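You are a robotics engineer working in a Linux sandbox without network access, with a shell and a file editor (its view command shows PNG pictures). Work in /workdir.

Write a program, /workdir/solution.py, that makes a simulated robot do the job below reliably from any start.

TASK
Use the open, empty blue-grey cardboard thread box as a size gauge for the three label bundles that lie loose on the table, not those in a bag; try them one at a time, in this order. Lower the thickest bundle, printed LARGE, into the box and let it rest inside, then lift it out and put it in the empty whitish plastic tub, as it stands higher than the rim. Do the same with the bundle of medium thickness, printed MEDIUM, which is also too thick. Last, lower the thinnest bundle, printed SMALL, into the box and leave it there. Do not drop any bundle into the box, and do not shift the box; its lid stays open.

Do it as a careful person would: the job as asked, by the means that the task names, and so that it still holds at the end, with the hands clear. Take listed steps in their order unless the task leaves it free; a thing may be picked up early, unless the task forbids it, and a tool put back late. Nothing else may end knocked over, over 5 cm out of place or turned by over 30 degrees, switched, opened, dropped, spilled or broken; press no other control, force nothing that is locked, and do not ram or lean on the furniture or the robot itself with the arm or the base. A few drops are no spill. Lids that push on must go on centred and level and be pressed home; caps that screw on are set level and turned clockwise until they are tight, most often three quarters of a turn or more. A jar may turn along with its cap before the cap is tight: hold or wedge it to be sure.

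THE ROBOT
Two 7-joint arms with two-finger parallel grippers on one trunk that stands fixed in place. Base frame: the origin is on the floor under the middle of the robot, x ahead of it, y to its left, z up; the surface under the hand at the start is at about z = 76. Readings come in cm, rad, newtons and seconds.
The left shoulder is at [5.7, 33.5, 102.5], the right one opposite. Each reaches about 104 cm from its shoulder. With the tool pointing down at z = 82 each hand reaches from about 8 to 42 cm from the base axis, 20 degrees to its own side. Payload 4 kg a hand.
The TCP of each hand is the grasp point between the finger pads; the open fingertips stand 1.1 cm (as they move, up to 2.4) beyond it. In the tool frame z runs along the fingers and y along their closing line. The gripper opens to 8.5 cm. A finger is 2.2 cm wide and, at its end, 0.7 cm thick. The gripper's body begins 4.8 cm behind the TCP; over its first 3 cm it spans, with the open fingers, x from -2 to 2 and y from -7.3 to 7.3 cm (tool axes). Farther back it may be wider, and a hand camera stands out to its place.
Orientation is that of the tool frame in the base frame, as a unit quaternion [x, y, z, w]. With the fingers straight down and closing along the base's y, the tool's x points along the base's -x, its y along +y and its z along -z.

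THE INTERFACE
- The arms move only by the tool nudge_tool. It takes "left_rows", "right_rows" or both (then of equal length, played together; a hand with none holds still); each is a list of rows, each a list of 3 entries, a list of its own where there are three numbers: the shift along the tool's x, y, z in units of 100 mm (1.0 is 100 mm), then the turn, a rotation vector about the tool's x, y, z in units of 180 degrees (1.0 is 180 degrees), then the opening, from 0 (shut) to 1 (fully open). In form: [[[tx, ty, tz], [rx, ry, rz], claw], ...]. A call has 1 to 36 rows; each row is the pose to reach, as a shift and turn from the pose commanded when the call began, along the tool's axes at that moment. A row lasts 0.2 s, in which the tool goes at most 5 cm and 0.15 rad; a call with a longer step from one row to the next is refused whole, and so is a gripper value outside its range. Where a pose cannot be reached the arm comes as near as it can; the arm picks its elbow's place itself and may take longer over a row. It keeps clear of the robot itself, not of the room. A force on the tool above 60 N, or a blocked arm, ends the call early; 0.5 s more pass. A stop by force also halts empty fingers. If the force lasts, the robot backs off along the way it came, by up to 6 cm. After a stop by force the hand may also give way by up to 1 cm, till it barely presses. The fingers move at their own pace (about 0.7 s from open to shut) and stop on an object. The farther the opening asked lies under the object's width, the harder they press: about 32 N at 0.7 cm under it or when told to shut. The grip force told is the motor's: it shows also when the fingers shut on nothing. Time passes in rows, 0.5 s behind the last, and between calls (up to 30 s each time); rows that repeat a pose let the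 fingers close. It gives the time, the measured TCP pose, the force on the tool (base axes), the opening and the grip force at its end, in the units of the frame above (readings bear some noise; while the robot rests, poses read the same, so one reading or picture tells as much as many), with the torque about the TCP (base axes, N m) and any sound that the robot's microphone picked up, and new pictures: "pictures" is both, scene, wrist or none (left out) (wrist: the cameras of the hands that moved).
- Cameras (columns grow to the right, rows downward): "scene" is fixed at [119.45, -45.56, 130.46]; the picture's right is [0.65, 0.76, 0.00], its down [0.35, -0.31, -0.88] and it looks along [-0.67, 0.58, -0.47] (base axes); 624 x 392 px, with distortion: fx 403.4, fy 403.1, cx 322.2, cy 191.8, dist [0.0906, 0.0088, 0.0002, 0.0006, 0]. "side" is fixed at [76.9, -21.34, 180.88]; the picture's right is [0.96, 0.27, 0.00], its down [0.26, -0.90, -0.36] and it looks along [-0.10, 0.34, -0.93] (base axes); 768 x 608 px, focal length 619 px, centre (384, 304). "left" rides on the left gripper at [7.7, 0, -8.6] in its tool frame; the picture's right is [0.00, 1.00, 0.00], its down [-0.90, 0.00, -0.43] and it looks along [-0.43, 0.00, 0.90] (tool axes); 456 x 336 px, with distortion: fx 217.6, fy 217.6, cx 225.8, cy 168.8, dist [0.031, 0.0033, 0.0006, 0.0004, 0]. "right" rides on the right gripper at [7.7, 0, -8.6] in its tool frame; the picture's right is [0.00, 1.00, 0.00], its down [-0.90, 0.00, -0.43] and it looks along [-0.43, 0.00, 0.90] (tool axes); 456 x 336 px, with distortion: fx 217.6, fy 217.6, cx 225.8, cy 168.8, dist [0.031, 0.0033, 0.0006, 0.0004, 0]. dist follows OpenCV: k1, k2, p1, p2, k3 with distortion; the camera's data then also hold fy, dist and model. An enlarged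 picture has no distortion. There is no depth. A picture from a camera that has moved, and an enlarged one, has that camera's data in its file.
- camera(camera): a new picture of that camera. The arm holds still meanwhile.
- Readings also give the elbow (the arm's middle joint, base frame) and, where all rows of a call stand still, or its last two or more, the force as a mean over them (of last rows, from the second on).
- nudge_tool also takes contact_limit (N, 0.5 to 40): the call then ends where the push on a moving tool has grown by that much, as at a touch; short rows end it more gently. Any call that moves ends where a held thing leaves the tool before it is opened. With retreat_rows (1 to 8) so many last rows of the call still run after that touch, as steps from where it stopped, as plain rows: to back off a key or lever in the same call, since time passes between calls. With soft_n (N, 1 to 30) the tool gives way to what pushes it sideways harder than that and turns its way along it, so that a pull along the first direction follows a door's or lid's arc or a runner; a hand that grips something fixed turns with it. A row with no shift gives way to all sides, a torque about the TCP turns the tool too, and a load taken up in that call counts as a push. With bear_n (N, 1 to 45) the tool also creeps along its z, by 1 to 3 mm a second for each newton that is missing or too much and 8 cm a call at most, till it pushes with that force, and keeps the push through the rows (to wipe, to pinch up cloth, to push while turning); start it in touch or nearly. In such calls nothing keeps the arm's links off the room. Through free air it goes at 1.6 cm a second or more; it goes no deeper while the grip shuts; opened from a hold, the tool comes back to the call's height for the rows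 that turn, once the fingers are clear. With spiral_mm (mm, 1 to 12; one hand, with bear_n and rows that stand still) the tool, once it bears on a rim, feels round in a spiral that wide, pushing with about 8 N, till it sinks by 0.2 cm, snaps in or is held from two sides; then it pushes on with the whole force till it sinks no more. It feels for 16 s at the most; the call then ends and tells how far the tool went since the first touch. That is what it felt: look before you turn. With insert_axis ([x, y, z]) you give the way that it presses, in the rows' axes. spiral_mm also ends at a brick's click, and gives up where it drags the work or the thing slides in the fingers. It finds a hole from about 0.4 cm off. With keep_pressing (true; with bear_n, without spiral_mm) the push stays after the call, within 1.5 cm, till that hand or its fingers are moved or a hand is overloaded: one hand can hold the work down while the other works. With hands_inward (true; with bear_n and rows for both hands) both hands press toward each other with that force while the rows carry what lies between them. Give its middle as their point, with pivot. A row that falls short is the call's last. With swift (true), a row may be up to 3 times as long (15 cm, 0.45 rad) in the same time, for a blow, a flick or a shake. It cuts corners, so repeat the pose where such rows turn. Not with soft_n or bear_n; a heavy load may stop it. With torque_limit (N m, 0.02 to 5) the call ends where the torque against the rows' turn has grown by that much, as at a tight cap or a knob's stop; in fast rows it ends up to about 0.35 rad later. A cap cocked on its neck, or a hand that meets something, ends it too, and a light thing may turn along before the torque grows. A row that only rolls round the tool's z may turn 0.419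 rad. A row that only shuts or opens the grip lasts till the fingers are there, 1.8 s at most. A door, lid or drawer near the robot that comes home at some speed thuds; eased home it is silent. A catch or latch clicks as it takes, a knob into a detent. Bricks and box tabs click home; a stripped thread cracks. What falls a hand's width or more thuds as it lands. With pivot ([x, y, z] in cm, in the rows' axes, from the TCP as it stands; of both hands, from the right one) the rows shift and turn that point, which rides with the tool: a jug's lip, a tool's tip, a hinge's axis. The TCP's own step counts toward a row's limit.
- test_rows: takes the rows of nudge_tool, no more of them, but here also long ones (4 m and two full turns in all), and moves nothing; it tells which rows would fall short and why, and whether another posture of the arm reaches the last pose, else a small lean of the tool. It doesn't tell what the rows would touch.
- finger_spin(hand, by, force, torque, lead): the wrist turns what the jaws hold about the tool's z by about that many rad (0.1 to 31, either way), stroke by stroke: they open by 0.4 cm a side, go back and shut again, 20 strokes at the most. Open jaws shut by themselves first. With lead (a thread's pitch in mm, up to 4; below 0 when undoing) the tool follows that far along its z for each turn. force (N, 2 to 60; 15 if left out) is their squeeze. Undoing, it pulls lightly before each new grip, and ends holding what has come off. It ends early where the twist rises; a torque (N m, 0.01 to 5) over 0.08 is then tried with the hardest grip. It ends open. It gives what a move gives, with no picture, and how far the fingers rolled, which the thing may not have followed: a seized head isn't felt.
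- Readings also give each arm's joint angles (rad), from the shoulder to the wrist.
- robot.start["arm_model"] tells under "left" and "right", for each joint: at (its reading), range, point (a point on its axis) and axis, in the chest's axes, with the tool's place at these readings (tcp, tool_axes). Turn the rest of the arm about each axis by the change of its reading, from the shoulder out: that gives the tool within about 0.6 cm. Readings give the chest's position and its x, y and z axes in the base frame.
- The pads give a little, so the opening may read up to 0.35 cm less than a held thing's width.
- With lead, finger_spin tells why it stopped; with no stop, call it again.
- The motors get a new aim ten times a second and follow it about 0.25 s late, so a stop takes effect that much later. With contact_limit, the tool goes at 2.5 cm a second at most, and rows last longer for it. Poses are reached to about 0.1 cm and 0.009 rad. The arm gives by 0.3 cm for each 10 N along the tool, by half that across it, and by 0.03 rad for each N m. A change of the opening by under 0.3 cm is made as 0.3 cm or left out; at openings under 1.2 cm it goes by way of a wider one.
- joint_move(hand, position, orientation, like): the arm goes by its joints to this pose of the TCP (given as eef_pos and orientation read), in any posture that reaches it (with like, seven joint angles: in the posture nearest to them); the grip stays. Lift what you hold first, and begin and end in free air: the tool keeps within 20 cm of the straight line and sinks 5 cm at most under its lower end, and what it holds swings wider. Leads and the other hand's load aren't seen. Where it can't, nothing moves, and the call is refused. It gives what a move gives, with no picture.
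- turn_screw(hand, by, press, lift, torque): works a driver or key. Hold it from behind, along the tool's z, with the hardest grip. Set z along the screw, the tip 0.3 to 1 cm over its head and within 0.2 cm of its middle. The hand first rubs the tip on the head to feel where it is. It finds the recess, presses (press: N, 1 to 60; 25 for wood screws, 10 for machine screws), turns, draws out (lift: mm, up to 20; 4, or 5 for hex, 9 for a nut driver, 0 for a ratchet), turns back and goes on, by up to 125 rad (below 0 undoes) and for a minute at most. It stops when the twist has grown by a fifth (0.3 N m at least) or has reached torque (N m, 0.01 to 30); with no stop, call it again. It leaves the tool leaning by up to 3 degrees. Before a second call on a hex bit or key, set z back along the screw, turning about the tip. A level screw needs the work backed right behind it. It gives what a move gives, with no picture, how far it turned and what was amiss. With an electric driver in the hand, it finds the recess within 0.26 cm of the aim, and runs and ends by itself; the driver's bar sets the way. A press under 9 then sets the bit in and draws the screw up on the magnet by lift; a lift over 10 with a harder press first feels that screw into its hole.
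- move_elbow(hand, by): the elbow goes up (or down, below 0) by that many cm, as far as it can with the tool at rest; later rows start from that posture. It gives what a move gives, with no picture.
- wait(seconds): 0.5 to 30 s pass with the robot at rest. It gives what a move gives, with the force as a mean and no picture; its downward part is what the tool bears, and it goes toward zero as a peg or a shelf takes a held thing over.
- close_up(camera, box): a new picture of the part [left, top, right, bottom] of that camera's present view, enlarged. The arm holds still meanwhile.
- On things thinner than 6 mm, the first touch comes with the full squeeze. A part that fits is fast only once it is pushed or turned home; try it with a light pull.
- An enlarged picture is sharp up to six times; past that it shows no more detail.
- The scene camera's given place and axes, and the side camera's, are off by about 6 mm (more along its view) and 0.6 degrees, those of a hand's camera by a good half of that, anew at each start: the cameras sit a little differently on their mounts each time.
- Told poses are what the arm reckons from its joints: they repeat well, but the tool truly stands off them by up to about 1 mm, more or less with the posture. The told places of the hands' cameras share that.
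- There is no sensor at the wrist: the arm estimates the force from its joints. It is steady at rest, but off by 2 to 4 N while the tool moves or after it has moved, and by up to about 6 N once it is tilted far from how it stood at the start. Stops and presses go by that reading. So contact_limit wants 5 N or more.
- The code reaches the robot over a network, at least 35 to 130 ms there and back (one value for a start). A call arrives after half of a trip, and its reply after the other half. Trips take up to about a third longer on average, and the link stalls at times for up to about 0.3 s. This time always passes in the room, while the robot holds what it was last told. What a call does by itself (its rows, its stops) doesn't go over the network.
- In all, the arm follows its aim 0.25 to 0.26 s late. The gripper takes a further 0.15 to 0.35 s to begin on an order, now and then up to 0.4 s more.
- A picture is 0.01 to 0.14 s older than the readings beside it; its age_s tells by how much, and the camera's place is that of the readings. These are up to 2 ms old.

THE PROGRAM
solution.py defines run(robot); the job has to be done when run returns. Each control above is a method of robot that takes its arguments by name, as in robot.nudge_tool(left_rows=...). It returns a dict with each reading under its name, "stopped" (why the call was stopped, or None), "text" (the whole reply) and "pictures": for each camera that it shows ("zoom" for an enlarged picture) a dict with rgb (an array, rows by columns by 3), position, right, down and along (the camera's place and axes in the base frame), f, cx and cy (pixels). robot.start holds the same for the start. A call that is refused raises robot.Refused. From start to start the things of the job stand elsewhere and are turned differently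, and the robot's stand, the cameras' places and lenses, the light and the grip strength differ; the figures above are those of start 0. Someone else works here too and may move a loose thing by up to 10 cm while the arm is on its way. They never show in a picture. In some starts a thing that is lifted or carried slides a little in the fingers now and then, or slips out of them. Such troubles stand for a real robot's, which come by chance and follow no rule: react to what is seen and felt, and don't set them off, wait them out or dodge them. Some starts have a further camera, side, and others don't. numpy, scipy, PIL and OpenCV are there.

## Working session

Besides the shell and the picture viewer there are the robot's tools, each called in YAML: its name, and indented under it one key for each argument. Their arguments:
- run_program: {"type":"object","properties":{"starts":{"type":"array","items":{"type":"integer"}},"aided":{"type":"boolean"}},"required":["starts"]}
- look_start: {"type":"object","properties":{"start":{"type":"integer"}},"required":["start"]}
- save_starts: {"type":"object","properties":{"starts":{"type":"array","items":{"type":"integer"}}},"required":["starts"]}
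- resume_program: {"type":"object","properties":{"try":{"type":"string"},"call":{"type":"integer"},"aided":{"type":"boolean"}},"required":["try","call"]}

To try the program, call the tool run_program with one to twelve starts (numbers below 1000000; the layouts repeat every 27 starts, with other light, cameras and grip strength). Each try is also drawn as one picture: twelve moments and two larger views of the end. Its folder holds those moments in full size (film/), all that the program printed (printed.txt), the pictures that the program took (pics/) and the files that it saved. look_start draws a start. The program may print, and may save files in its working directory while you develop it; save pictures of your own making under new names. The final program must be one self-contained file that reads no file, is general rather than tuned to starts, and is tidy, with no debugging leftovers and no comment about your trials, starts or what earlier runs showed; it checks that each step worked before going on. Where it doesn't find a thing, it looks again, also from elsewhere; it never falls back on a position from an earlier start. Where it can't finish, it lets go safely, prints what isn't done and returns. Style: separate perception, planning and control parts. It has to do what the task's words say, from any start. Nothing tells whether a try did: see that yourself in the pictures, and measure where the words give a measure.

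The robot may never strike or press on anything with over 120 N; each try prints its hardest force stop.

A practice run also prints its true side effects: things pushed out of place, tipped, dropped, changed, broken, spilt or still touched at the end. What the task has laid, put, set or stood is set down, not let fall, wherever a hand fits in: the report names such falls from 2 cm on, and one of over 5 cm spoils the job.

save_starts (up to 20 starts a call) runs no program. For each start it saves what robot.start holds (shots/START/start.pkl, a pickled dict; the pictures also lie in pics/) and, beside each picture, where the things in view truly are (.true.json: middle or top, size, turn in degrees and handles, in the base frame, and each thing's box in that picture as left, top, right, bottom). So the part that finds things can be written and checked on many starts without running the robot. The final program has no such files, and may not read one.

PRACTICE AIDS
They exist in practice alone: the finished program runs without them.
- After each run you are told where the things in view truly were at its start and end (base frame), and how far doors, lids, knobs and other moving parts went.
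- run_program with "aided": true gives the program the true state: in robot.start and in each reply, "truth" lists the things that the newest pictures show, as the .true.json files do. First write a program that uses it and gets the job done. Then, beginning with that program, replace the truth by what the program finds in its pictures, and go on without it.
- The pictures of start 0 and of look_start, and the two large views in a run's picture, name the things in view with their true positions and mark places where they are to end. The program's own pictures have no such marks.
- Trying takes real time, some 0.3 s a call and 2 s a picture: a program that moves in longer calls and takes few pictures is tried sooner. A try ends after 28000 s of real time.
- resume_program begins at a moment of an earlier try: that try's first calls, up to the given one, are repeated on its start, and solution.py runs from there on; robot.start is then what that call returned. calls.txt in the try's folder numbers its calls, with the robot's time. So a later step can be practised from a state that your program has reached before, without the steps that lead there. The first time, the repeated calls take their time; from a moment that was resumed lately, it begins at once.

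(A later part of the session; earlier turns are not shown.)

```bash
cd /workdir && cat src/a_geometry.py src/e_task.py
```

```text
"""Gauge three label bundles in an open thread box and sort them.

Lengths are in cm and angles in rad. Poses are 4 x 4 matrices in the robot's base frame.
"""
import functools
import itertools
from dataclasses import dataclass

import cv2
import numpy as np
from scipy import ndimage
from scipy.optimize import least_squares
from scipy.spatial.transform import Rotation

# ======================================================================================
# Geometry: poses, and the shapes of the hand and of the things
# ======================================================================================

UP = np.array([0.0, 0.0, 1.0])
TABLE_Z = 76.0
FULL_GAP = 8.5
CAMERA_PLACE = np.array([7.7, 0.0, -8.6])       # in the tool frame
CAMERA_AXIS = np.array([-0.43, 0.0, 0.903])
SIDES = {"left": 1.0, "right": -1.0}
rad = np.radians


def pose(position, rotation=np.eye(3)):
    matrix = np.eye(4)
    matrix[:3, :3] = rotation
    matrix[:3, 3] = position
    return matrix


def shifted(frame, offset):
    return pose(frame[:3, 3] + offset, frame[:3, :3])


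def to_base(frame, points):
    return points @ frame[:3, :3].T + frame[:3, 3]


def to_local(frame, points):
    return (points - frame[:3, 3]) @ frame[:3, :3]


def turn(vector):
    return cv2.Rodrigues(np.asarray(vector, float))[0]


def turn_vector(rotation):
    return Rotation.from_matrix(rotation).as_rotvec()


def direction(azimuth):
    return np.array([np.cos(azimuth), np.sin(azimuth), 0.0])


def azimuth_of(vector):
    return np.arctan2(vector[1], vector[0])


def wrap(angle):
    return (angle + np.pi) % (2 * np.pi) - np.pi


def tool_axes(heading, lean=np.zeros(3)):
    """A downward tool with its camera toward `heading`, its fingers leant along `lean`."""
    return turn(np.cross(lean, UP)) @ turn(UP * heading) @ np.diag([1.0, -1.0, -1.0])


def heading_and_lean(axes):
    """The inverse of tool_axes."""
    level = axes[:, 2] * [1, 1, 0]
    sine = np.linalg.norm(level)
    lean = level * np.arctan2(sine, -axes[2, 2]) / max(sine, 1e-9)
    return azimuth_of(turn(np.cross(UP, lean)) @ axes[:, 0]), lean


def outline(corners, step):
    """Points along a closed polygon, and the unit direction of the edge at each."""
    points, tangents = [], []
    for a, b in zip(corners, np.roll(corners, -1, axis=0)):
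        length = np.linalg.norm(b - a)
        count = int(np.ceil(length / step))
        points.append(a + np.outer(np.arange(count) / count, b - a))
        tangents.append(np.tile((b - a) / length, (count, 1)))
    return np.vstack(points), np.vstack(tangents)


def block_corners(half):
    return np.array(list(itertools.product((-1, 1), repeat=3))) * half


def block_distance(points, half):
    """Signed distance from points to a block that is centred on the origin."""
    excess = np.abs(points) - half
    return np.linalg.norm(np.maximum(excess, 0), axis=-1) + np.minimum(excess.max(axis=-1), 0)


def fingertip(gap):
    """How far the fingertips stand beyond the TCP: the fingers swing on links."""
    return np.sqrt(5.715 ** 2 - (gap / 2 - 0.5) ** 2) - 3.25


def hand_parts(gap):
    """The hand as convex prisms: each is a range of the tool's x and a polygon in its y and z."""
    face, tip = gap / 2, fingertip(gap)
    knuckle = (np.interp(gap, (0, 3.5, 8.5), (5.7, 6.15, 6.4)), np.interp(gap, (0, 3.5, 8.5), (-6.3, -7.3, -8.9)))
    joint = (face + 2.55, tip - 5.0)
    finger = [
        ((-1.1, 1.1), [(face, tip), (face + 0.7, tip), (face + 1.3, tip - 0.7), (face + 1.3, tip - 4), (face, tip - 4)]),
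        ((-1.35, 1.35), [(face + 0.2, tip - 4), (face + 1.3, tip - 3.8), (joint[0] + 0.5, joint[1] + 0.45),
                         (knuckle[0] + 0.62, knuckle[1] + 0.15), (knuckle[0] + 0.3, knuckle[1] - 0.6), (3.5, -9.3)]),
        ((-1.9, 1.9), [(face + 0.2, tip - 4.6), (face + 1.3, tip - 4.8), (2.0, -8.5), (0.5, -8.0)]),
    ]
    parts = [(span, np.array(polygon) * [side, 1]) for span, polygon in finger for side in (-1, 1)]
    palm = ((-2.0, 2.0), np.array([(-2, -5), (2, -5), (4.3, -8.6), (3.8, -10.5), (-3.8, -10.5), (-4.3, -8.6)]))
    blocks = [((-3.8, 3.8), 2.8, (-10.4, -20)), ((-2.8, 2.8), 3.8, (-10.4, -20)), ((-5.7, -3.2), 1.7, (-8.4, -12.4)),
              ((6.4, 9.9), 1.4, (-8.5, -12)), ((3.8, 6.4), 0.7, (-10.2, -13)), ((3.8, 7.8), 4.6, (-13.8, -17))]
    return parts + [palm] + [(span, np.array([(-y, z[0]), (y, z[0]), (y, z[1]), (-y, z[1])])) for span, y, z in blocks]


@functools.lru_cache(maxsize=None)
def hand_points(gap):
    """Points on the hand's surface, in the tool frame, dense where it may meet a thin rim."""
    points = []
    for (low, high), polygon in hand_parts(gap):
        rim = outline(polygon, 0.45 if polygon[:, 1].max() > -8 else 1.0)[0]
        for x in np.linspace(low, high, 2 + int((high - low) / 3)):
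            points.append(np.column_stack([np.full(len(rim), x), rim]))
    return np.vstack(points)


@dataclass
class Bundle:
    """A bundle of labels. Its frame is at its middle: x along it, y across it, z through the pile."""
    LENGTH, WIDTH = 5.6, 3.5
    THICKNESS = {"LARGE": 3.2, "MEDIUM": 2.4, "SMALL": 1.6}
    name: str
    frame: np.ndarray

    @classmethod
    def size_of(cls, name):
        return np.array([cls.LENGTH, cls.WIDTH, cls.THICKNESS[name]])

    @property
    def half(self):
        return self.size_of(self.name) / 2

    @property
    def centre(self):
        return self.frame[:3, 3]

    @property
    def corners(self):
        return to_base(self.frame, block_corners(self.half))

    @property
    def top(self):
        return self.corners[:, 2].max()

    @property
    def lies_flat(self):
        return abs(self.frame[2, 2]) > 0.9

    def distance(self, points):
        return block_distance(to_local(self.frame, points), self.half)

    def framed_like(self, other):
        """The same bundle, with the one of its four equivalent frames that is nearest to another's."""
        flips = [np.diag(signs) for signs in ((1, 1, 1, 1), (-1, -1, 1, 1), (-1, 1, -1, 1), (1, -1, -1, 1))]
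        return Bundle(self.name, max((self.frame @ flip for flip in flips), key=lambda f: np.trace(f.T @ other.frame)))

    def offset_from(self, other):
        """How far its corners are, at most, from those of another."""
        return np.linalg.norm(self.framed_like(other).corners - other.corners, axis=1).max()


@dataclass
class Box:
    """The open box. Its frame is at the middle of the rim, with x toward the hinge of the lid."""
    HALF_LENGTH, HALF_WIDTH, WALL, DEPTH, HEIGHT = 5.5, 4.75, 0.4, 2.0, 2.4
    LID_LENGTH, LID_HALF_WIDTH, LID_SLOPE = 11.1, 4.85, rad(30)
    frame: np.ndarray

    @property
    def centre(self):
        return self.frame[:3, 3]

    @property
    def floor(self):
        return self.centre[2] - self.DEPTH

    @property
    def lid(self):
        slope = turn([0, -self.LID_SLOPE, 0])
        return self.frame @ pose([self.HALF_LENGTH, 0, 0.15] + slope[:, 0] * self.LID_LENGTH / 2, slope)

    def distance(self, points):
        """Signed distance to the box, to the stack under it and to its lid."""
        local = to_local(self.frame, points)
        outside = block_distance(local + 10 * UP, [self.HALF_LENGTH + 0.3, self.HALF_WIDTH + 0.5, 10])
        hollow = block_distance(local - (10 - self.DEPTH) * UP,
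                                [self.HALF_LENGTH - self.WALL, self.HALF_WIDTH - self.WALL, 10])
        lid = block_distance(to_local(self.lid, points), [self.LID_LENGTH / 2, self.LID_HALF_WIDTH, 0.2])
        return np.minimum(np.maximum(outside, -hollow), lid)

    def holds(self, bundle):
        corners = to_local(self.frame, bundle.corners)
        within = np.abs(corners[:, :2]).max(axis=0) < [self.HALF_LENGTH, self.HALF_WIDTH]
        return within.all() and abs(corners[:, 2].min() + self.DEPTH) < 0.5


@dataclass
class Tub:
    """The round tub, placed by the middle of its rim."""
    RADIUS, LIP, TAPER, HEIGHT, DEPTH = 7.35, 0.52, 0.057, 11.8, 11.4
    centre: np.ndarray

    @property
    def floor(self):
        return self.centre[2] - self.DEPTH

    def distance(self, points, stray=0.0):
        """Distance to the tub's wall, wherever within `stray` of its place the tub may be."""
        local = points - self.centre
        middle = self.RADIUS - self.LIP / 2 + self.TAPER * np.minimum(local[..., 2], 0)
        across = np.hypot(local[..., 0], local[..., 1]) - middle
        return np.hypot(np.maximum(np.abs(across) - self.LIP / 2 - stray, 0), np.maximum(local[..., 2], 0))

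    def surrounds(self, point):
        return np.linalg.norm((point - self.centre)[:2]) < self.RADIUS and point[2] < self.centre[2]


# ======================================================================================
# The job
# ======================================================================================

# Looks over the table: x, y toward the arm's own side, distance, roll and lean (in degrees)
SURVEY = [(54, 0, 40, -85, 0), (42, 10, 45, 0, 25), (66, 18, 45, 0, 25), (86, 14, 42, 0, 25), (54, 10, 40, 75, 0)]
SURVEY_SHIFTS = [(0, 0), (-6, -9), (6, 10)]
CLOSE = 27.0            # the camera's distance for a close look
HOVER = 5.0             # height over a pick or a place at which the hand waits and looks
REST = 2.0              # s that a bundle rests in the box
ATTEMPTS = 16


class Job:
    def __init__(self, robot):
        self.robot = robot
        self.arms = {hand: Arm(robot, hand) for hand in SIDES}
        self.reaches = {hand: arm.reach for hand, arm in self.arms.items()}
        self.at_work = self.arms["left"]    # the arm that moves; the other waits out of its way
        self.upset = False                  # whether that arm has yet to recover from a setback
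        self.scene = None
        self.last_look = None, None, []     # the hand, the bundle's name and the views of the last close look
        self.print_area = 0.0               # how much print the tub showed when last looked into
        self.detours = 0                    # how often the present step has laid its bundle on the table
        self.to_do = [(name, place) for name in Bundle.THICKNESS for place in ("box", "tub")][:-1]

    # ---- Getting about ----

    def travel(self, arm, goal):
        """Go to a pose: over the things on the table, and feeling the way down among them."""
        over_start = over_goal = goal
        if self.scene:
            name = arm.load.name if arm.load else None
            over_start, over_goal = plan_route(self.scene, arm.reach, arm.tool, goal, arm.points, name)
        for waypoint in (over_start, over_goal):
            if not arm.is_at(waypoint):
                arm.move(waypoint)
        if not arm.is_at(over_goal, 1.5):
            raise Setback(f"the {arm.hand} arm falls short")
        if not arm.is_at(goal) and arm.feel(goal):
            raise Setback(f"the {arm.hand} hand touched something on its way down")

    def park(self, arm):
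        if not arm.is_at(arm.reach.parking, 2):
            self.at_work = arm
            self.travel(arm, arm.reach.parking)

    def park_both(self):
        for arm in self.arms.values():
            self.park(arm)
        return True

    def use(self, hand):
        """An arm, once the other is out of its way."""
        for arm in self.arms.values():
            if arm.hand != hand:
                self.park(arm)
        self.at_work = self.arms[hand]
        return self.at_work

    def handiest(self, point):
        return min(self.reaches, key=lambda hand: abs(np.linalg.norm(point - self.reaches[hand].shoulder) - 62))

    # ---- Looking ----

    def look_at(self, arm, target, distance=CLOSE):
        """Views of a spot from three directions."""
        viewpoints = [plan_route(self.scene, arm.reach, tool, tool, arm.points, None)[0]
                      for tool in arm.reach.viewpoints_round(target, distance)]
        if np.linalg.norm(viewpoints[0] - arm.tool) > np.linalg.norm(viewpoints[-1] - arm.tool):
            viewpoints.reverse()
        views = []
        for viewpoint in viewpoints:
            self.travel(arm, viewpoint)
            views.append(arm.look())
        return views

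    def look_over_table(self, shift):
        """Views of the whole work area by both hands; they also show how each camera sits on its mount."""
        views = []
        for hand in SIDES:
            arm, own = self.use(hand), []
            side = arm.reach.side
            for x, y, distance, roll, lean in SURVEY:
                target = np.array([x + shift[0], side * (y + shift[1]), TABLE_Z])
                self.travel(arm, arm.reach.viewpoint(target, distance, side * rad(roll), rad(lean)))
                own.append(arm.look())
            arm.mount = calibrate_mount(own)
            views += own
        return views

    def survey(self):
        """Find all things of the job, looking again from other places for any that is missing."""
        box, tub, bundles = None, None, {}
        for shift in SURVEY_SHIFTS:
            views = self.look_over_table(shift)
            box = box or find_box(views, *WORK_AREA)
            tub = tub or find_tub(views, *WORK_AREA, must_be_empty=True)
            bundles.update(find_bundles(views, *WORK_AREA, TABLE_Z, bundles))
            missing = [name for name in Bundle.THICKNESS if name not in bundles] + ["box"] * (not box) + ["tub"] * (not tub)
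            if not missing:
                self.scene = Scene(box, tub, bundles)
                self.scene.set_clutter(*clutter_heights(views))
                return True
        raise Unfinished("not found: " + ", ".join(missing))

    def locate_box(self, arm):
        centre = self.scene.box.centre
        for distance in (1.15 * CLOSE, 1.5 * CLOSE):
            views = self.look_at(arm, centre + 4 * self.scene.box.frame[:3, 0], distance)
            box = find_box(views, centre[:2] - 24, centre[:2] + 24)
            if box:
                self.scene.box = box
                return True
        raise Unfinished("the box isn't found again")

    def locate_tub(self, arm):
        centre = self.scene.tub.centre
        for distance in (CLOSE, 1.4 * CLOSE):
            tub = find_tub(self.look_at(arm, centre, distance), centre[:2] - 20, centre[:2] + 20, must_be_empty=False)
            if tub:
                self.scene.move_tub(tub)
                return
        raise Unfinished("the tub isn't found again")

    def tub_has_moved(self, arm, views, spot):
        """Whether the tub no longer stands where it was seen, if it might be in the way at a spot."""
        tub = self.scene.tub
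        if np.linalg.norm((tub.centre - spot)[:2]) > Tub.RADIUS + STRAY + 10:
            return False
        seen = fit_tub(views, tub)
        if not seen or np.linalg.norm(seen.centre - tub.centre) > 0.6:
            self.locate_tub(arm)
        return np.linalg.norm(self.scene.tub.centre - tub.centre) > 0.6

    def spot_bundle(self, name, views, low, high):
        """Look for a bundle in the box and on the table; tells whether it was found."""
        box, known = self.scene.box, self.scene.bundles
        found = find_bundles(views, low, high, TABLE_Z, known)
        if np.all((low < box.centre[:2]) & (box.centre[:2] < high)):
            boxed = find_bundles(views, box.centre[:2] - 9, box.centre[:2] + 9, box.floor, known)
            found.update({bundle.name: bundle for bundle in boxed.values() if box.holds(bundle)})
        found = {bundle.name: bundle for bundle in found.values() if not self.scene.tub.surrounds(bundle.centre)}
        for bundle in found.values():
            strayed = np.linalg.norm(bundle.centre - known[bundle.name].centre)
            if bundle.name == name or (bundle.lies_flat and strayed < STRAY + 2):
                known[bundle.name] = bundle
        return name in found

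    def locate_bundle(self, arm, name):
        """Find a bundle from close by; where it is gone, look for it from farther off. Tells if it was found."""
        self.last_look = None, None, []
        for shift in SURVEY_SHIFTS:
            centre = self.scene.bundles[name].centre
            views = self.look_at(self.use(arm.hand), centre)
            if self.spot_bundle(name, views, centre[:2] - 16, centre[:2] + 16):
                self.last_look = arm.hand, name, views
                return True
            if not self.spot_bundle(name, self.look_at(arm, centre, 1.5 * CLOSE), centre[:2] - 28, centre[:2] + 28):
                self.spot_bundle(name, self.look_over_table(shift), *WORK_AREA)
        return False

    # ---- Picking and placing ----

    def pick(self, arm, name, grasp):
        """Take a bundle where the last close look showed it, if it is still there."""
        bundle, views = self.scene.bundles[name], self.last_look[2]
        self.last_look = None, None, []
        tool = grasp.tool_for(bundle.frame)
        hover = arm.reach.raised(tool, tool[2, 3] + HOVER)
        arm.set_opening(grasp.width + approach_play(self.scene, bundle))
        self.travel(arm, hover)
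        view = arm.look()
        if max(agreement([view, earlier], bundle.centre, bundle.top) for earlier in views) < 0.5:
            raise Setback(f"{name} no longer lies where it was seen")
        if arm.feel(tool):
            if arm.tool[2, 3] > tool[2, 3] + 0.4:
                raise Setback(f"the fingers touched something over {name}")
            arm.move(shifted(arm.tool, 0.4 * UP))
        arm.grip(name, grasp)
        arm.move(hover)

    def let_go(self, arm, way_out):
        bundle = arm.carried
        self.scene.bundles[bundle.name] = bundle
        arm.set_opening(arm.gap + RELEASE_PLAY)
        arm.move(way_out)

    def set_down(self, arm, place, leeway=1.5):
        """Lower the load until it bears on what is under it, at most `leeway` too early, and let go."""
        hover, below = arm.tool, shifted(place, -1.5 * UP)
        touched = arm.feel(below, creep=2.1)
        if touched and arm.tool[2, 3] > place[2, 3] + 0.4:
            touched = arm.feel(below, creep=2.1)
        if not touched:
            raise Setback(f"nothing was felt under {arm.load.name}")
        if arm.tool[2, 3] > place[2, 3] + leeway:
            raise Setback(f"{arm.load.name} touched something too early")
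        self.let_go(arm, hover)

    def lay_on_table(self, arm, place, leeway=1.5):
        self.travel(arm, arm.reach.raised(place, place[2, 3] + HOVER))
        self.set_down(arm, place, leeway)

    def lay_in_box(self, arm, place):
        box = self.scene.box
        self.travel(arm, arm.reach.raised(place, place[2, 3] + HOVER))
        seen, share = fit_box([arm.look()], box)
        if share < 0.4 or np.linalg.norm(seen.centre - box.centre) > 1.2:
            self.locate_box(arm)
            place = self.scene.box.frame @ np.linalg.inv(box.frame) @ place
            self.travel(arm, arm.reach.raised(place, place[2, 3] + HOVER))
        self.set_down(arm, place)

    def lay_in_tub(self, arm, grasp):
        """Go in along the fingers as far as the hand fits or the load bears, and let go."""
        name = arm.load.name
        for _ in range(3):
            tub = self.scene.tub
            cost, place = release_in_tub(self.scene, poses_in_tub(arm.reach, tuple(tub.centre)), grasp, name)
            if cost == np.inf:
                break
            fingers = place[:3, 2]
            lowest = to_base(place, arm.points)[:, 2].min()
            entry = shifted(place, (tub.centre[2] + 2.5 - lowest) / fingers[2] * fingers)
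            self.travel(arm, entry)
            seen = fit_tub([arm.look()], tub)
            if seen and np.linalg.norm(seen.centre - tub.centre) < 1.0:
                self.scene.move_tub(seen)
                entry, place = (shifted(tool, seen.centre - tub.centre) for tool in (entry, place))
                arm.move(entry)
                touched = arm.feel(place, creep=1.2)
                if touched and arm.carried.centre[2] > self.scene.seat_in_tub(name)[2] + 5.5:
                    arm.move(entry)
                    continue
                self.let_go(arm, entry)
                return
            self.locate_tub(arm)
        raise Setback(f"{name} doesn't go into the tub as it is held")

    def recover(self, arm):
        """After a setback: rise, straighten the arm out, and lay whatever is still held on bare table."""
        if arm.lost:
            self.scene.bundles[arm.lost.name] = self.scene.fallen(arm.lost)
        if not arm.load:
            arm.set_opening(max(arm.opening, arm.gap) + RELEASE_PLAY)
        if self.scene and self.scene.tub.surrounds(arm.tool[:3, 3] - 2.5 * UP):
            arm.move(shifted(arm.tool, -12 * arm.tool[:3, 2]))
        else:
            arm.move(arm.reach.raised(arm.tool, min(arm.tool[2, 3] + HOVER, TABLE_Z + 20)))
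        if arm.is_wound_up:
            arm.move(arm.reach.raised(arm.tool, TABLE_Z + 28))
            arm.unwind()
        if arm.load:
            self.lay_on_table(arm, plan_to_free_spot(self.scene, self.reaches, arm.hand, arm.load), leeway=HOVER)

    # ---- The steps of the job ----

    def advance(self, name, goal):
        """Look at a bundle or carry it, toward the box or the tub; tells whether it has been seen to be there."""
        if goal == "tub" and self.has_landed_in_tub(name):
            return True
        bundle = self.scene.bundles[name]
        plan_to_goal = {"box": plan_to_box, "tub": plan_to_tub}[goal]
        carry, final = plan_step(self.scene, self.reaches, bundle, plan_to_goal, 1.2 + 2 * self.detours)
        arm = self.use(carry.hand if carry else self.handiest(bundle.centre))
        if self.last_look[:2] != (arm.hand, name):
            if not self.locate_bundle(arm, name):
                raise Unfinished(f"{name} isn't found again")
            seen = self.scene.bundles[name]
            if self.tub_has_moved(arm, self.last_look[2], seen.centre) or seen.offset_from(bundle) > 0.6 or not carry:
                return False
            self.scene.bundles[name] = seen.framed_like(bundle)
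        if not carry:
            raise Unfinished(f"there is no way to take {name} to the {goal}")
        self.pick(arm, name, carry.grasp)
        if not final:
            self.detours += 1
            self.lay_on_table(arm, carry.place)
        elif goal == "tub":
            self.lay_in_tub(arm, carry.grasp)
        else:
            self.lay_in_box(arm, carry.place)
            return self.gauge(arm, name)
        return False

    def gauge(self, arm, name):
        """Let a bundle rest in the box and measure it against the rim; tells whether it lies flat inside."""
        self.robot.wait(seconds=REST)
        if not self.locate_bundle(arm, name):
            raise Unfinished(f"{name} isn't seen in the box")
        bundle, box = self.scene.bundles[name], self.scene.box
        if not (box.holds(bundle) and bundle.lies_flat):
            return False
        excess = bundle.top - box.centre[2]
        print(f"{name} rests in the box, its top {abs(excess):.1f} cm {'above' if excess > 0 else 'below'} the rim")
        return True

    def has_landed_in_tub(self, name):
        """Whether a bundle that left the hand at the tub is in it: new print shows there, or it is nowhere else."""
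        scene, arm = self.scene, self.at_work
        at_tub = np.linalg.norm((scene.bundles[name].centre - scene.tub.centre)[:2]) < Tub.RADIUS + 2
        if not at_tub or self.last_look[1] == name:
            return False
        views = self.look_at(arm, scene.tub.centre, 22)
        if self.tub_has_moved(arm, views, scene.tub.centre):
            views = self.look_at(arm, scene.tub.centre, 22)
        area, mark = print_in_tub(views, scene.tub)
        changed = area > self.print_area + 0.4 or (area > 0.4 and mark[2] > scene.seat_in_tub(name)[2] + 1.2)
        if not changed and self.locate_bundle(arm, name):
            return False
        self.print_area = area
        thickness = Bundle.THICKNESS[name]
        top = np.clip(mark[2] - scene.tub.floor, thickness, thickness + 3.2) + scene.tub.floor
        scene.bundles[name] = Bundle(name, pose(np.append(mark[:2], top - thickness / 2)))
        print(f"{name} lies in the tub")
        return True

    def persist(self, step):
        """Repeat a step until it tells that it has worked, recovering from each setback on the way."""
        for _ in range(ATTEMPTS):
            try:
                if self.upset:
                    self.recover(self.at_work)
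                    self.upset = False
                if step():
                    return
            except (Setback, self.robot.Refused) as setback:
                print(setback)
                self.upset = True
        raise Unfinished(f"a step didn't work in {ATTEMPTS} attempts")

    def carry_out(self):
        self.persist(self.survey)
        self.persist(lambda: self.locate_box(self.use(self.handiest(self.scene.box.centre))))
        while self.to_do:
            self.detours = 0
            self.persist(lambda: self.advance(*self.to_do[0]))
            self.to_do.pop(0)

    def clear_hands(self):
        """Lay down whatever is still held, and take both hands away."""
        self.upset = self.upset or self.at_work.load is not None
        self.persist(self.park_both)


def run(robot):
    job = Job(robot)
    for part in (job.carry_out, job.clear_hands):
        try:
            part()
        except Unfinished as trouble:
            print("Stopped:", trouble)
    if job.to_do:
        print("Not done:", "; ".join(f"{name} into the {goal}" for name, goal in job.to_do))
    else:
        print("Done: LARGE and MEDIUM are in the tub, SMALL is in the box")
```

```bash
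cd /workdir && cat src/b_perception.py
```

```text
# ======================================================================================
# Perception: the things lie on dark cloth and are measured in the hand cameras' pictures
# ======================================================================================

WORK_AREA = np.array([[26.0, -45.0], [104.0, 48.0]])


def grid(low, high, step, z):
    """A level grid of points; its rows run along the base's x and its columns along y."""
    x, y = np.meshgrid(np.arange(low[0], high[0], step), np.arange(low[1], high[1], step), indexing="ij")
    return np.stack([x, y, np.full_like(x, z)], axis=-1)


def grid_round(centre, half, step, z):
    return grid(centre[:2] - half, centre[:2] + half + step / 2, step, z)


class View:
    """A hand camera's picture, scaled so that the cloth is a neutral grey of about 1."""

    def __init__(self, picture, mount, hiders):
        """`hiders` are the corner points of the convex things that ride in front of the camera."""
        u, _, vt = np.linalg.svd(np.array([picture["right"], picture["down"], picture["along"]]).T)
        self.told = pose(picture["position"], u @ vt)
        self.frame = self.told @ mount
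        self.focal = np.array([picture["f"], picture.get("fy", picture["f"])])
        self.middle = np.array([picture["cx"], picture["cy"]]) - 0.5
        self.lens = np.array(picture.get("dist", np.zeros(5)), float)
        rgb = picture["rgb"].astype(np.float32)
        self.clear = self._not_behind(hiders, rgb.shape[:2])
        grey = rgb.mean(axis=2)
        low, high = np.percentile(grey[self.clear], [15, 50])
        cloth = rgb[self.clear & (grey >= low) & (grey <= high)].mean(axis=0)
        self.rgb = rgb / np.maximum(cloth, 1)
        self.grey = self.rgb.mean(axis=2)

    def _not_behind(self, hiders, shape):
        hidden = np.zeros(shape, np.uint8)
        for corners in hiders:
            pixels = np.clip(self.project(corners), -2000, 2000).astype(np.int32)
            cv2.fillConvexPoly(hidden, cv2.convexHull(pixels), 1)
        hidden[:2] = 1
        return cv2.dilate(hidden, np.ones((13, 13), np.uint8)) == 0

    def pale(self):
        """1 on what is much lighter than the cloth, 0 on the cloth."""
        return np.clip(self.rgb.min(axis=2) - 1.4, 0, 1)

    def blue(self):
        """About 1 on the box's blue-grey, 0 on the cloth and on white or green things."""
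        red, green, blue = cv2.split(cv2.GaussianBlur(self.rgb, (0, 0), 0.7))
        tint = np.minimum(blue - red, 5 * (blue - green) + 0.3) - 0.5 * np.maximum(red - 2.5, 0)
        return np.clip(tint, 0, 1.5)

    def project(self, points):
        local = to_local(self.frame, points)
        depth = np.maximum(local[..., 2], 0.5)
        x, y = local[..., 0] / depth, local[..., 1] / depth
        k1, k2, p1, p2, k3 = self.lens
        r2 = x * x + y * y
        radial = 1 + r2 * (k1 + r2 * (k2 + r2 * k3))
        bent = np.stack([x * radial + 2 * p1 * x * y + p2 * (r2 + 2 * x * x),
                         y * radial + p1 * (r2 + 2 * y * y) + 2 * p2 * x * y], axis=-1)
        return bent * self.focal + self.middle

    def sample(self, image, points):
        """The image's values at a 2-D array of points; NaN where a point isn't in view."""
        pixels = np.clip(self.project(points), -5, 5000).astype(np.float32)
        seen = np.where(self.clear, image, np.nan).astype(np.float32)
        return cv2.remap(seen, pixels[..., 0], pixels[..., 1], cv2.INTER_LINEAR, borderValue=np.nan)

    def slant(self, points):
        """The angle from the vertical under which points are seen."""
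        ray = self.frame[:3, 3] - points
        return np.arctan2(np.hypot(ray[..., 0], ray[..., 1]), ray[..., 2])


def least(maps):
    """Cell by cell, the lowest value that any of the maps knows."""
    return np.fmin.reduce(list(maps))


def match_cloth(first, second, reach):
    """Pairs of cells at which two maps of the cloth's mottling agree; NaN is where it is covered."""
    half = 12
    usable = ndimage.minimum_filter(np.isfinite(first + second), 2 * half + 1, mode="constant")
    first, second = np.nan_to_num(first), np.nan_to_num(second)
    pairs = []
    span = half + reach
    for row, col in itertools.product(*(range(span, size - span, 12) for size in usable.shape)):
        if not usable[row, col]:
            continue
        fit = cv2.matchTemplate(second[row - span:row + span + 1, col - span:col + span + 1],
                                first[row - half:row + half + 1, col - half:col + half + 1], cv2.TM_CCOEFF_NORMED)
        i, j = np.unravel_index(fit.argmax(), fit.shape)
        if fit[i, j] > 0.6 and 0 < min(i, j) and max(i, j) < 2 * reach:
            peak = [i + parabola_peak(fit[i - 1:i + 2, j]), j + parabola_peak(fit[i, j - 1:j + 2])]
            pairs.append([row, col, row + peak[0] - reach, col + peak[1] - reach])
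    return np.reshape(pairs, (-1, 2, 2))


def parabola_peak(values):
    return (values[2] - values[0]) / max(2 * (2 * values[1] - values[0] - values[2]), 1e-9)


def calibrate_mount(views):
    """How a camera truly sits on its mount: the correction under which its views of the cloth agree."""
    step = 0.2
    table = grid(*WORK_AREA, step, TABLE_Z)
    error = np.zeros(6)

    def mount(guess):
        return pose(guess[:3], turn(guess[3:]))

    def on_table(view, guess, rays):
        frame = view.told @ mount(guess)
        rays = rays @ frame[:3, :3].T
        return frame[:2, 3] + rays[:, :2] * ((TABLE_Z - frame[2, 3]) / rays[:, 2:])

    def mismatch(guess, matches):
        apart = [(on_table(a, guess, p) - on_table(b, guess, q)).ravel() / 0.1 for a, p, b, q in matches]
        return np.concatenate(apart + [guess[:3] / 0.4, guess[3:] / 0.006])

    for reach in (9, 3):
        maps = []
        for view in views:
            grey = view.sample(view.grey, table)
            bare = (grey < 2.2) & (view.slant(table) < rad(52))
            level = np.log(np.nan_to_num(grey, nan=1.0) + 0.2)
            mottle = cv2.GaussianBlur(level, (0, 0), 1.2) - cv2.GaussianBlur(level, (0, 0), 5)
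            maps.append(np.where(bare, mottle, np.nan).astype(np.float32))
        matches = []
        for (a, map_a), (b, map_b) in itertools.combinations(zip(views, maps), 2):
            cells = match_cloth(map_a, map_b, reach)
            points = table[0, 0] + np.pad(cells, ((0, 0), (0, 0), (0, 1))) * step
            matches.append((a, to_local(a.frame, points[:, 0]), b, to_local(b.frame, points[:, 1])))
        error = least_squares(mismatch, error, loss="cauchy", args=(matches,)).x
        for view in views:
            view.frame = view.told @ mount(error)
    return mount(error)


def shape_contrast(image, inward, band):
    """For every cell, how much lighter a shape centred there is than a band round it.

    `inward` gives each kernel cell's depth inside the shape's outline, negative outside of it.
    """
    inner = np.clip(0.5 + inward / 0.15, 0, 1) * (inward < band[0])
    outer = np.clip(0.5 - inward / 0.15, 0, 1) * (inward > -band[1])
    kernel = inner / inner.sum() - outer / outer.sum()
    return cv2.filter2D(np.nan_to_num(image), -1, kernel.astype(np.float32), borderType=cv2.BORDER_REPLICATE)


def rectangle_contrast(image, step, half, yaw, band):
    cells = grid_round(np.zeros(2), step * np.ceil((np.hypot(*half) + band[1]) / step), step, 0) @ turn(UP * yaw)
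    return shape_contrast(image, -(np.abs(cells[..., :2]) - half).max(axis=-1), band)


def peaks(score, least_score, spacing):
    """The cells of a map's local maxima, best first."""
    cells = np.argwhere((score == ndimage.maximum_filter(score, spacing)) & (score > least_score))
    return [tuple(cell) for cell in sorted(cells, key=lambda cell: -score[tuple(cell)])]


def agreement(views, centre, z, radius=3.0):
    """How alike the views show a level disc at height z: near 1 where a printed face lies there."""
    patch = grid_round(centre, radius, radius / 18, z)
    inside = np.linalg.norm((patch - centre)[..., :2], axis=-1) < radius
    details = []
    for view in views:
        grey = view.sample(view.grey, patch)
        known = np.isfinite(grey)
        if known[inside].mean() > 0.85:
            grey = np.where(known, grey, np.nanmean(grey))
            detail = (cv2.GaussianBlur(grey, (0, 0), 0.9) - cv2.GaussianBlur(grey, (0, 0), 5))[inside]
            detail -= detail.mean()
            details.append(detail / max(np.linalg.norm(detail), 1e-6))
    if len(details) < 2:
        return 0.0
    return float((np.array(details) @ np.array(details).T)[np.triu_indices(len(details), 1)].mean())


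@dataclass
class Face:
    """The top face of a pale block, as found in several views."""
    centre: np.ndarray
    picture: np.ndarray
    points: np.ndarray
    STEP = 0.1

    def fit(self, name, upright_axis):
        """The bundle that would show this face with that axis of its own upright, and how well it fits."""
        first, second = (upright_axis + 1) % 3, (upright_axis + 2) % 3
        half = Bundle.size_of(name) / 2
        near = np.linalg.norm((self.points - self.centre)[..., :2], axis=-1) < 1.8

        def best_at(yaw):
            score = rectangle_contrast(self.picture, self.STEP, half[[first, second]], yaw, (0.4, 0.4))
            cell = np.unravel_index(np.where(near, score, -1).argmax(), score.shape)
            return score[cell], yaw, cell

        rough = max(map(best_at, rad(np.arange(0, 180, 6))))[1]
        score, yaw, cell = max(map(best_at, rough + rad(np.arange(-5, 5.5))))
        axes = np.zeros((3, 3))
        axes[:, [first, second, upright_axis]] = turn(UP * yaw)
        return float(score), Bundle(name, pose(self.points[cell] - UP * half[upright_axis], axes))


def find_faces(views, low, high, support):
    """The top faces of the pale, bundle-sized blocks that stand on a surface at height `support`."""
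    step = 0.25
    points = grid(low, high, step, support + 1.2)
    footprint = least(view.sample(view.pale, points + UP * rise) for view in views for rise in (-0.6, 0.3))
    footprint = ndimage.grey_closing(np.nan_to_num(footprint), 7)
    score = np.max([rectangle_contrast(footprint, step, np.array(half), yaw, (9, 1.2))
                    for half in ((2.8, 1.75), (2.8, 0.9), (1.75, 1.1)) for yaw in rad(np.arange(0, 180, 15))], axis=0)
    faces = []
    for cell in peaks(score, 0.4, 13)[:12]:
        centre = points[cell]
        steep = [view for view in views if view.slant(centre) < rad(48)]
        likeness, z = max((agreement(steep, centre, z), z) for z in support + np.arange(-0.4, 6.4, 0.1))
        if likeness > 0.45 and z > support + 0.8:
            inner, height = max((agreement(steep, centre, h, 1.7), h) for h in z + np.arange(-0.4, 1.3, 0.04))
            z = height if inner > 0.75 else z
            patch = grid_round(centre, 5.5, Face.STEP, z)
            maps = [view.sample(view.grey, patch) for view in steep]
            middle = slice(35, -35)
            maps = [m / np.nanpercentile(m[middle, middle], 75) for m in maps if np.isfinite(m[middle, middle]).any()]
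            faces.append(Face(np.append(centre[:2], z), np.minimum(least(maps), 1), patch))
    return faces


def identify(face, support, known):
    """The bundle whose size, in some way of lying, agrees best with a face and its height, and its score."""
    found = []
    for name, axis in itertools.product(Bundle.THICKNESS, range(3)):
        expected = name in known and np.linalg.norm((known[name].centre - face.centre)[:2]) < 1.5
        error = face.centre[2] - support - Bundle.size_of(name)[axis]
        off = max(abs(error) - 0.3 * expected, 0)
        if off < 0.45:
            score, bundle = face.fit(name, axis)
            bundle.frame[2, 3] -= error / 2
            found.append((score - 0.3 * off + 0.04 * (axis == 2), bundle))
    return max(found, key=lambda entry: entry[0], default=(0, None))


def is_white(views, bundle):
    """Whether the top of a supposed bundle is mostly as white as paper."""
    lattice = np.array(list(itertools.product(np.linspace(-0.8, 0.8, 9), repeat=3)))
    points = to_base(bundle.frame, lattice * bundle.half)
    points[:, 2] = bundle.top
    levels = np.array([view.sample(view.rgb.min(axis=2), points[None])
                       for view in views if view.slant(bundle.centre) < rad(50)])
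    return np.sum(levels > 3.2) > 0.5 * np.isfinite(levels).sum()


def find_bundles(views, low, high, support, known):
    """The bundles that the views show on a surface, by name; `known` tells where they were before."""
    found = [identify(face, support, known) for face in find_faces(views, low, high, support)]
    found.sort(key=lambda entry: entry[0])
    return {bundle.name: bundle for score, bundle in found if score > 0.35 and is_white(views, bundle)}


def fit_outline(views, channel, model, guess):
    """Move a model's outline onto the edges where `channel` drops outward.

    `model` turns parameters into points on the outline and the directions along it and outward. The
    result is the fitted parameters and the share of the outline in view that lies on such an edge.
    """
    for reach in (1.6, 0.8, 0.4):
        offsets = np.linspace(-reach, reach, 33)
        points, tangent, outward = model(guess)
        edges = []
        for view in views:
            profile = view.sample(channel(view), points[:, None] + offsets[:, None] * outward[:, None])
            drop = -ndimage.gaussian_filter1d(profile, 0.12 / (offsets[1] - offsets[0]), axis=1, order=1)
            drop = drop / (offsets[1] - offsets[0]) * (1 - 0.3 * (offsets / reach) ** 2)
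            seen = np.flatnonzero(np.isfinite(drop).all(axis=1))
            best = drop[seen].argmax(axis=1)
            strong = drop[seen, best] > 0.5
            index = seen[strong]
            edge = view.project(points[index] + offsets[best[strong], None] * outward[index])
            along = view.project(points[index] + 0.1 * tangent[index]) - view.project(points[index])
            normal = along[:, ::-1] * [1, -1] / np.linalg.norm(along, axis=1, keepdims=True)
            edges.append((view, index, edge, normal, len(seen)))

        def misfit(parameters):
            moved = model(parameters)[0]
            pixels = [((view.project(moved[index]) - edge) * normal).sum(axis=1) for view, index, edge, normal, _ in edges]
            return np.concatenate(pixels + [0.1 * (parameters - guess)])

        solution = least_squares(misfit, guess, loss="cauchy", f_scale=0.7)
        guess = solution.x
    on_edge = np.sum(np.abs(solution.fun[:-len(guess)]) < 1.2)
    return guess, on_edge / max(sum(edge[-1] for edge in edges), 30)


def fit_tub(views, tub):
    ring = np.array([direction(angle) for angle in np.linspace(0, 2 * np.pi, 48, endpoint=False)])
    steep = [view for view in views if view.slant(tub.centre) < rad(50)]
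    centre, share = fit_outline(steep, lambda view: view.grey,
                                lambda middle: (middle + Tub.RADIUS * ring, np.cross(UP, ring), ring), tub.centre)
    stands_on_table = abs(centre[2] - TABLE_Z - Tub.HEIGHT) < 1.0
    return Tub(centre) if share > 0.5 and stands_on_table else None


def find_tub(views, low, high, must_be_empty):
    """The tub shows as a pale disc both at its foot and at its rim; when empty, it is plain inside."""
    step = 0.4
    points = grid(low, high, step, TABLE_Z + Tub.HEIGHT)
    footprint = least(view.sample(view.pale, points - UP * drop) for view in views for drop in (0.3, Tub.DEPTH))
    footprint = ndimage.grey_closing(np.nan_to_num(footprint), 5)
    radius = np.linalg.norm(grid_round(np.zeros(2), 9.2, step, 0), axis=-1)
    score = shape_contrast(footprint, Tub.RADIUS - 0.6 - radius, (9, 2.5))
    for cell in peaks(score, 0.25, 21)[:6]:
        tub = fit_tub(views, Tub(points[cell]))
        if tub and not (must_be_empty and print_in_tub(views, tub)[0] > 0.5):
            return tub
    return None


def print_in_tub(views, tub):
    """The print that shows through the tub's mouth: its area in cm^2, and where the largest mark lies."""
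    step = 0.1
    points = grid_round(tub.centre, Tub.RADIUS, step, tub.centre[2])
    mouth = np.linalg.norm(points - tub.centre, axis=-1) < Tub.RADIUS - 1.2
    view = min(views, key=lambda view: view.slant(tub.centre) + np.isnan(view.sample(view.grey, points)[mouth]).mean())
    green = view.sample(view.rgb[..., 1], points)
    known = np.isfinite(green)
    green = np.where(known, green, np.median(green[known]) if known.any() else 1)
    marks = mouth & known & (green < 0.7 * ndimage.grey_closing(green, 15))
    if not marks.any():
        return 0.0, tub.centre
    density = ndimage.gaussian_filter(marks.astype(float), 6)
    ray = points[np.unravel_index(density.argmax(), density.shape)] - view.frame[:3, 3]
    spots = [view.frame[:3, 3] + ray * (z - view.frame[2, 3]) / ray[2] for z in tub.floor + np.arange(1.2, 10, 0.1)]
    return marks.sum() * step ** 2, max(spots, key=lambda spot: agreement(views, spot, spot[2], 1.6))


def box_at(parameters):
    return Box(pose(parameters[:3], turn(UP * parameters[3])))


def box_outline(parameters):
    """The outline of the rim and the lid, without the hinge; a fifth parameter widens it as blur does."""
    box = box_at(parameters)
    pieces = []
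    for frame, half, hinge in ((box.frame, (Box.HALF_LENGTH, Box.HALF_WIDTH, 0), 1),
                               (box.lid, (Box.LID_LENGTH / 2, Box.LID_HALF_WIDTH, 0), -1)):
        corners = np.array([(1, -1, 0), (1, 1, 0), (-1, 1, 0), (-1, -1, 0)]) * half
        rim, along = outline(corners, 0.8)
        outward = np.cross(along, UP)
        rim = rim + 0.4 * along + sum(parameters[4:]) * outward
        piece = np.array([to_base(frame, rim), along @ frame[:3, :3].T, outward @ frame[:3, :3].T])
        pieces.append(piece[:, outward[:, 0] * hinge < 0.5])
    return np.concatenate(pieces, axis=1)


def fit_box(views, box):
    """The box fitted from a rough guess, and the share of its outline that was found."""
    steep = [view for view in views if view.slant(box.centre) < rad(40)]
    guess = np.array([*box.centre, azimuth_of(box.frame[:3, 0])] + [0.0] * (len(steep) > 1))
    parameters, share = fit_outline(steep, lambda view: view.blue, box_outline, guess)
    return box_at(parameters), share


def find_box(views, low, high):
    """Box and lid show as a long blue patch; which end is the lid, and how high it stands, is tried out."""
    step, half = 0.5, np.array([Box.HALF_LENGTH + 4.8, Box.HALF_WIDTH])
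    fits = []
    for stack in range(1, 5):
        points = grid(low, high, step, TABLE_Z + stack * (Box.HEIGHT + 0.15))
        maps = np.array([np.where(view.slant(points) < rad(40), view.sample(view.blue, points), np.nan) for view in views])
        blue = np.nansum(maps, axis=0) / np.maximum(np.isfinite(maps).sum(axis=0), 1)
        yaws = rad(np.arange(0, 180, 6))
        score = np.array([rectangle_contrast(blue.astype(np.float32), step, half, yaw, (9, 2)) for yaw in yaws])
        best, *cell = np.unravel_index(score.argmax(), score.shape)
        for yaw, back in itertools.product((yaws[best], yaws[best] + np.pi), (4.5, 6.0, 7.5)):
            centre = points[tuple(cell)] - back * direction(yaw)
            fits.append(fit_box(views, box_at(np.append(centre, yaw))))
    box, share = max(fits, key=lambda fit: fit[1])
    return box if share > 0.35 else None


def clutter_heights(views):
    """For each square cm of the work area, how high things may stand there: what no view sees through."""
    table = grid(*WORK_AREA, 1.0, TABLE_Z)
    covers = [ndimage.grey_closing(np.clip(view.rgb.max(axis=2) - 1.5, 0, 1), 7) for view in views]
    heights = np.zeros(table.shape[:2])
    for height in np.arange(0.5, 13):
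        cover = least(view.sample(image, table + height * UP) for view, image in zip(views, covers))
        heights[ndimage.binary_opening(~(cover < 0.3), np.ones((2, 2)))] = height + 0.5
    return table, heights
```

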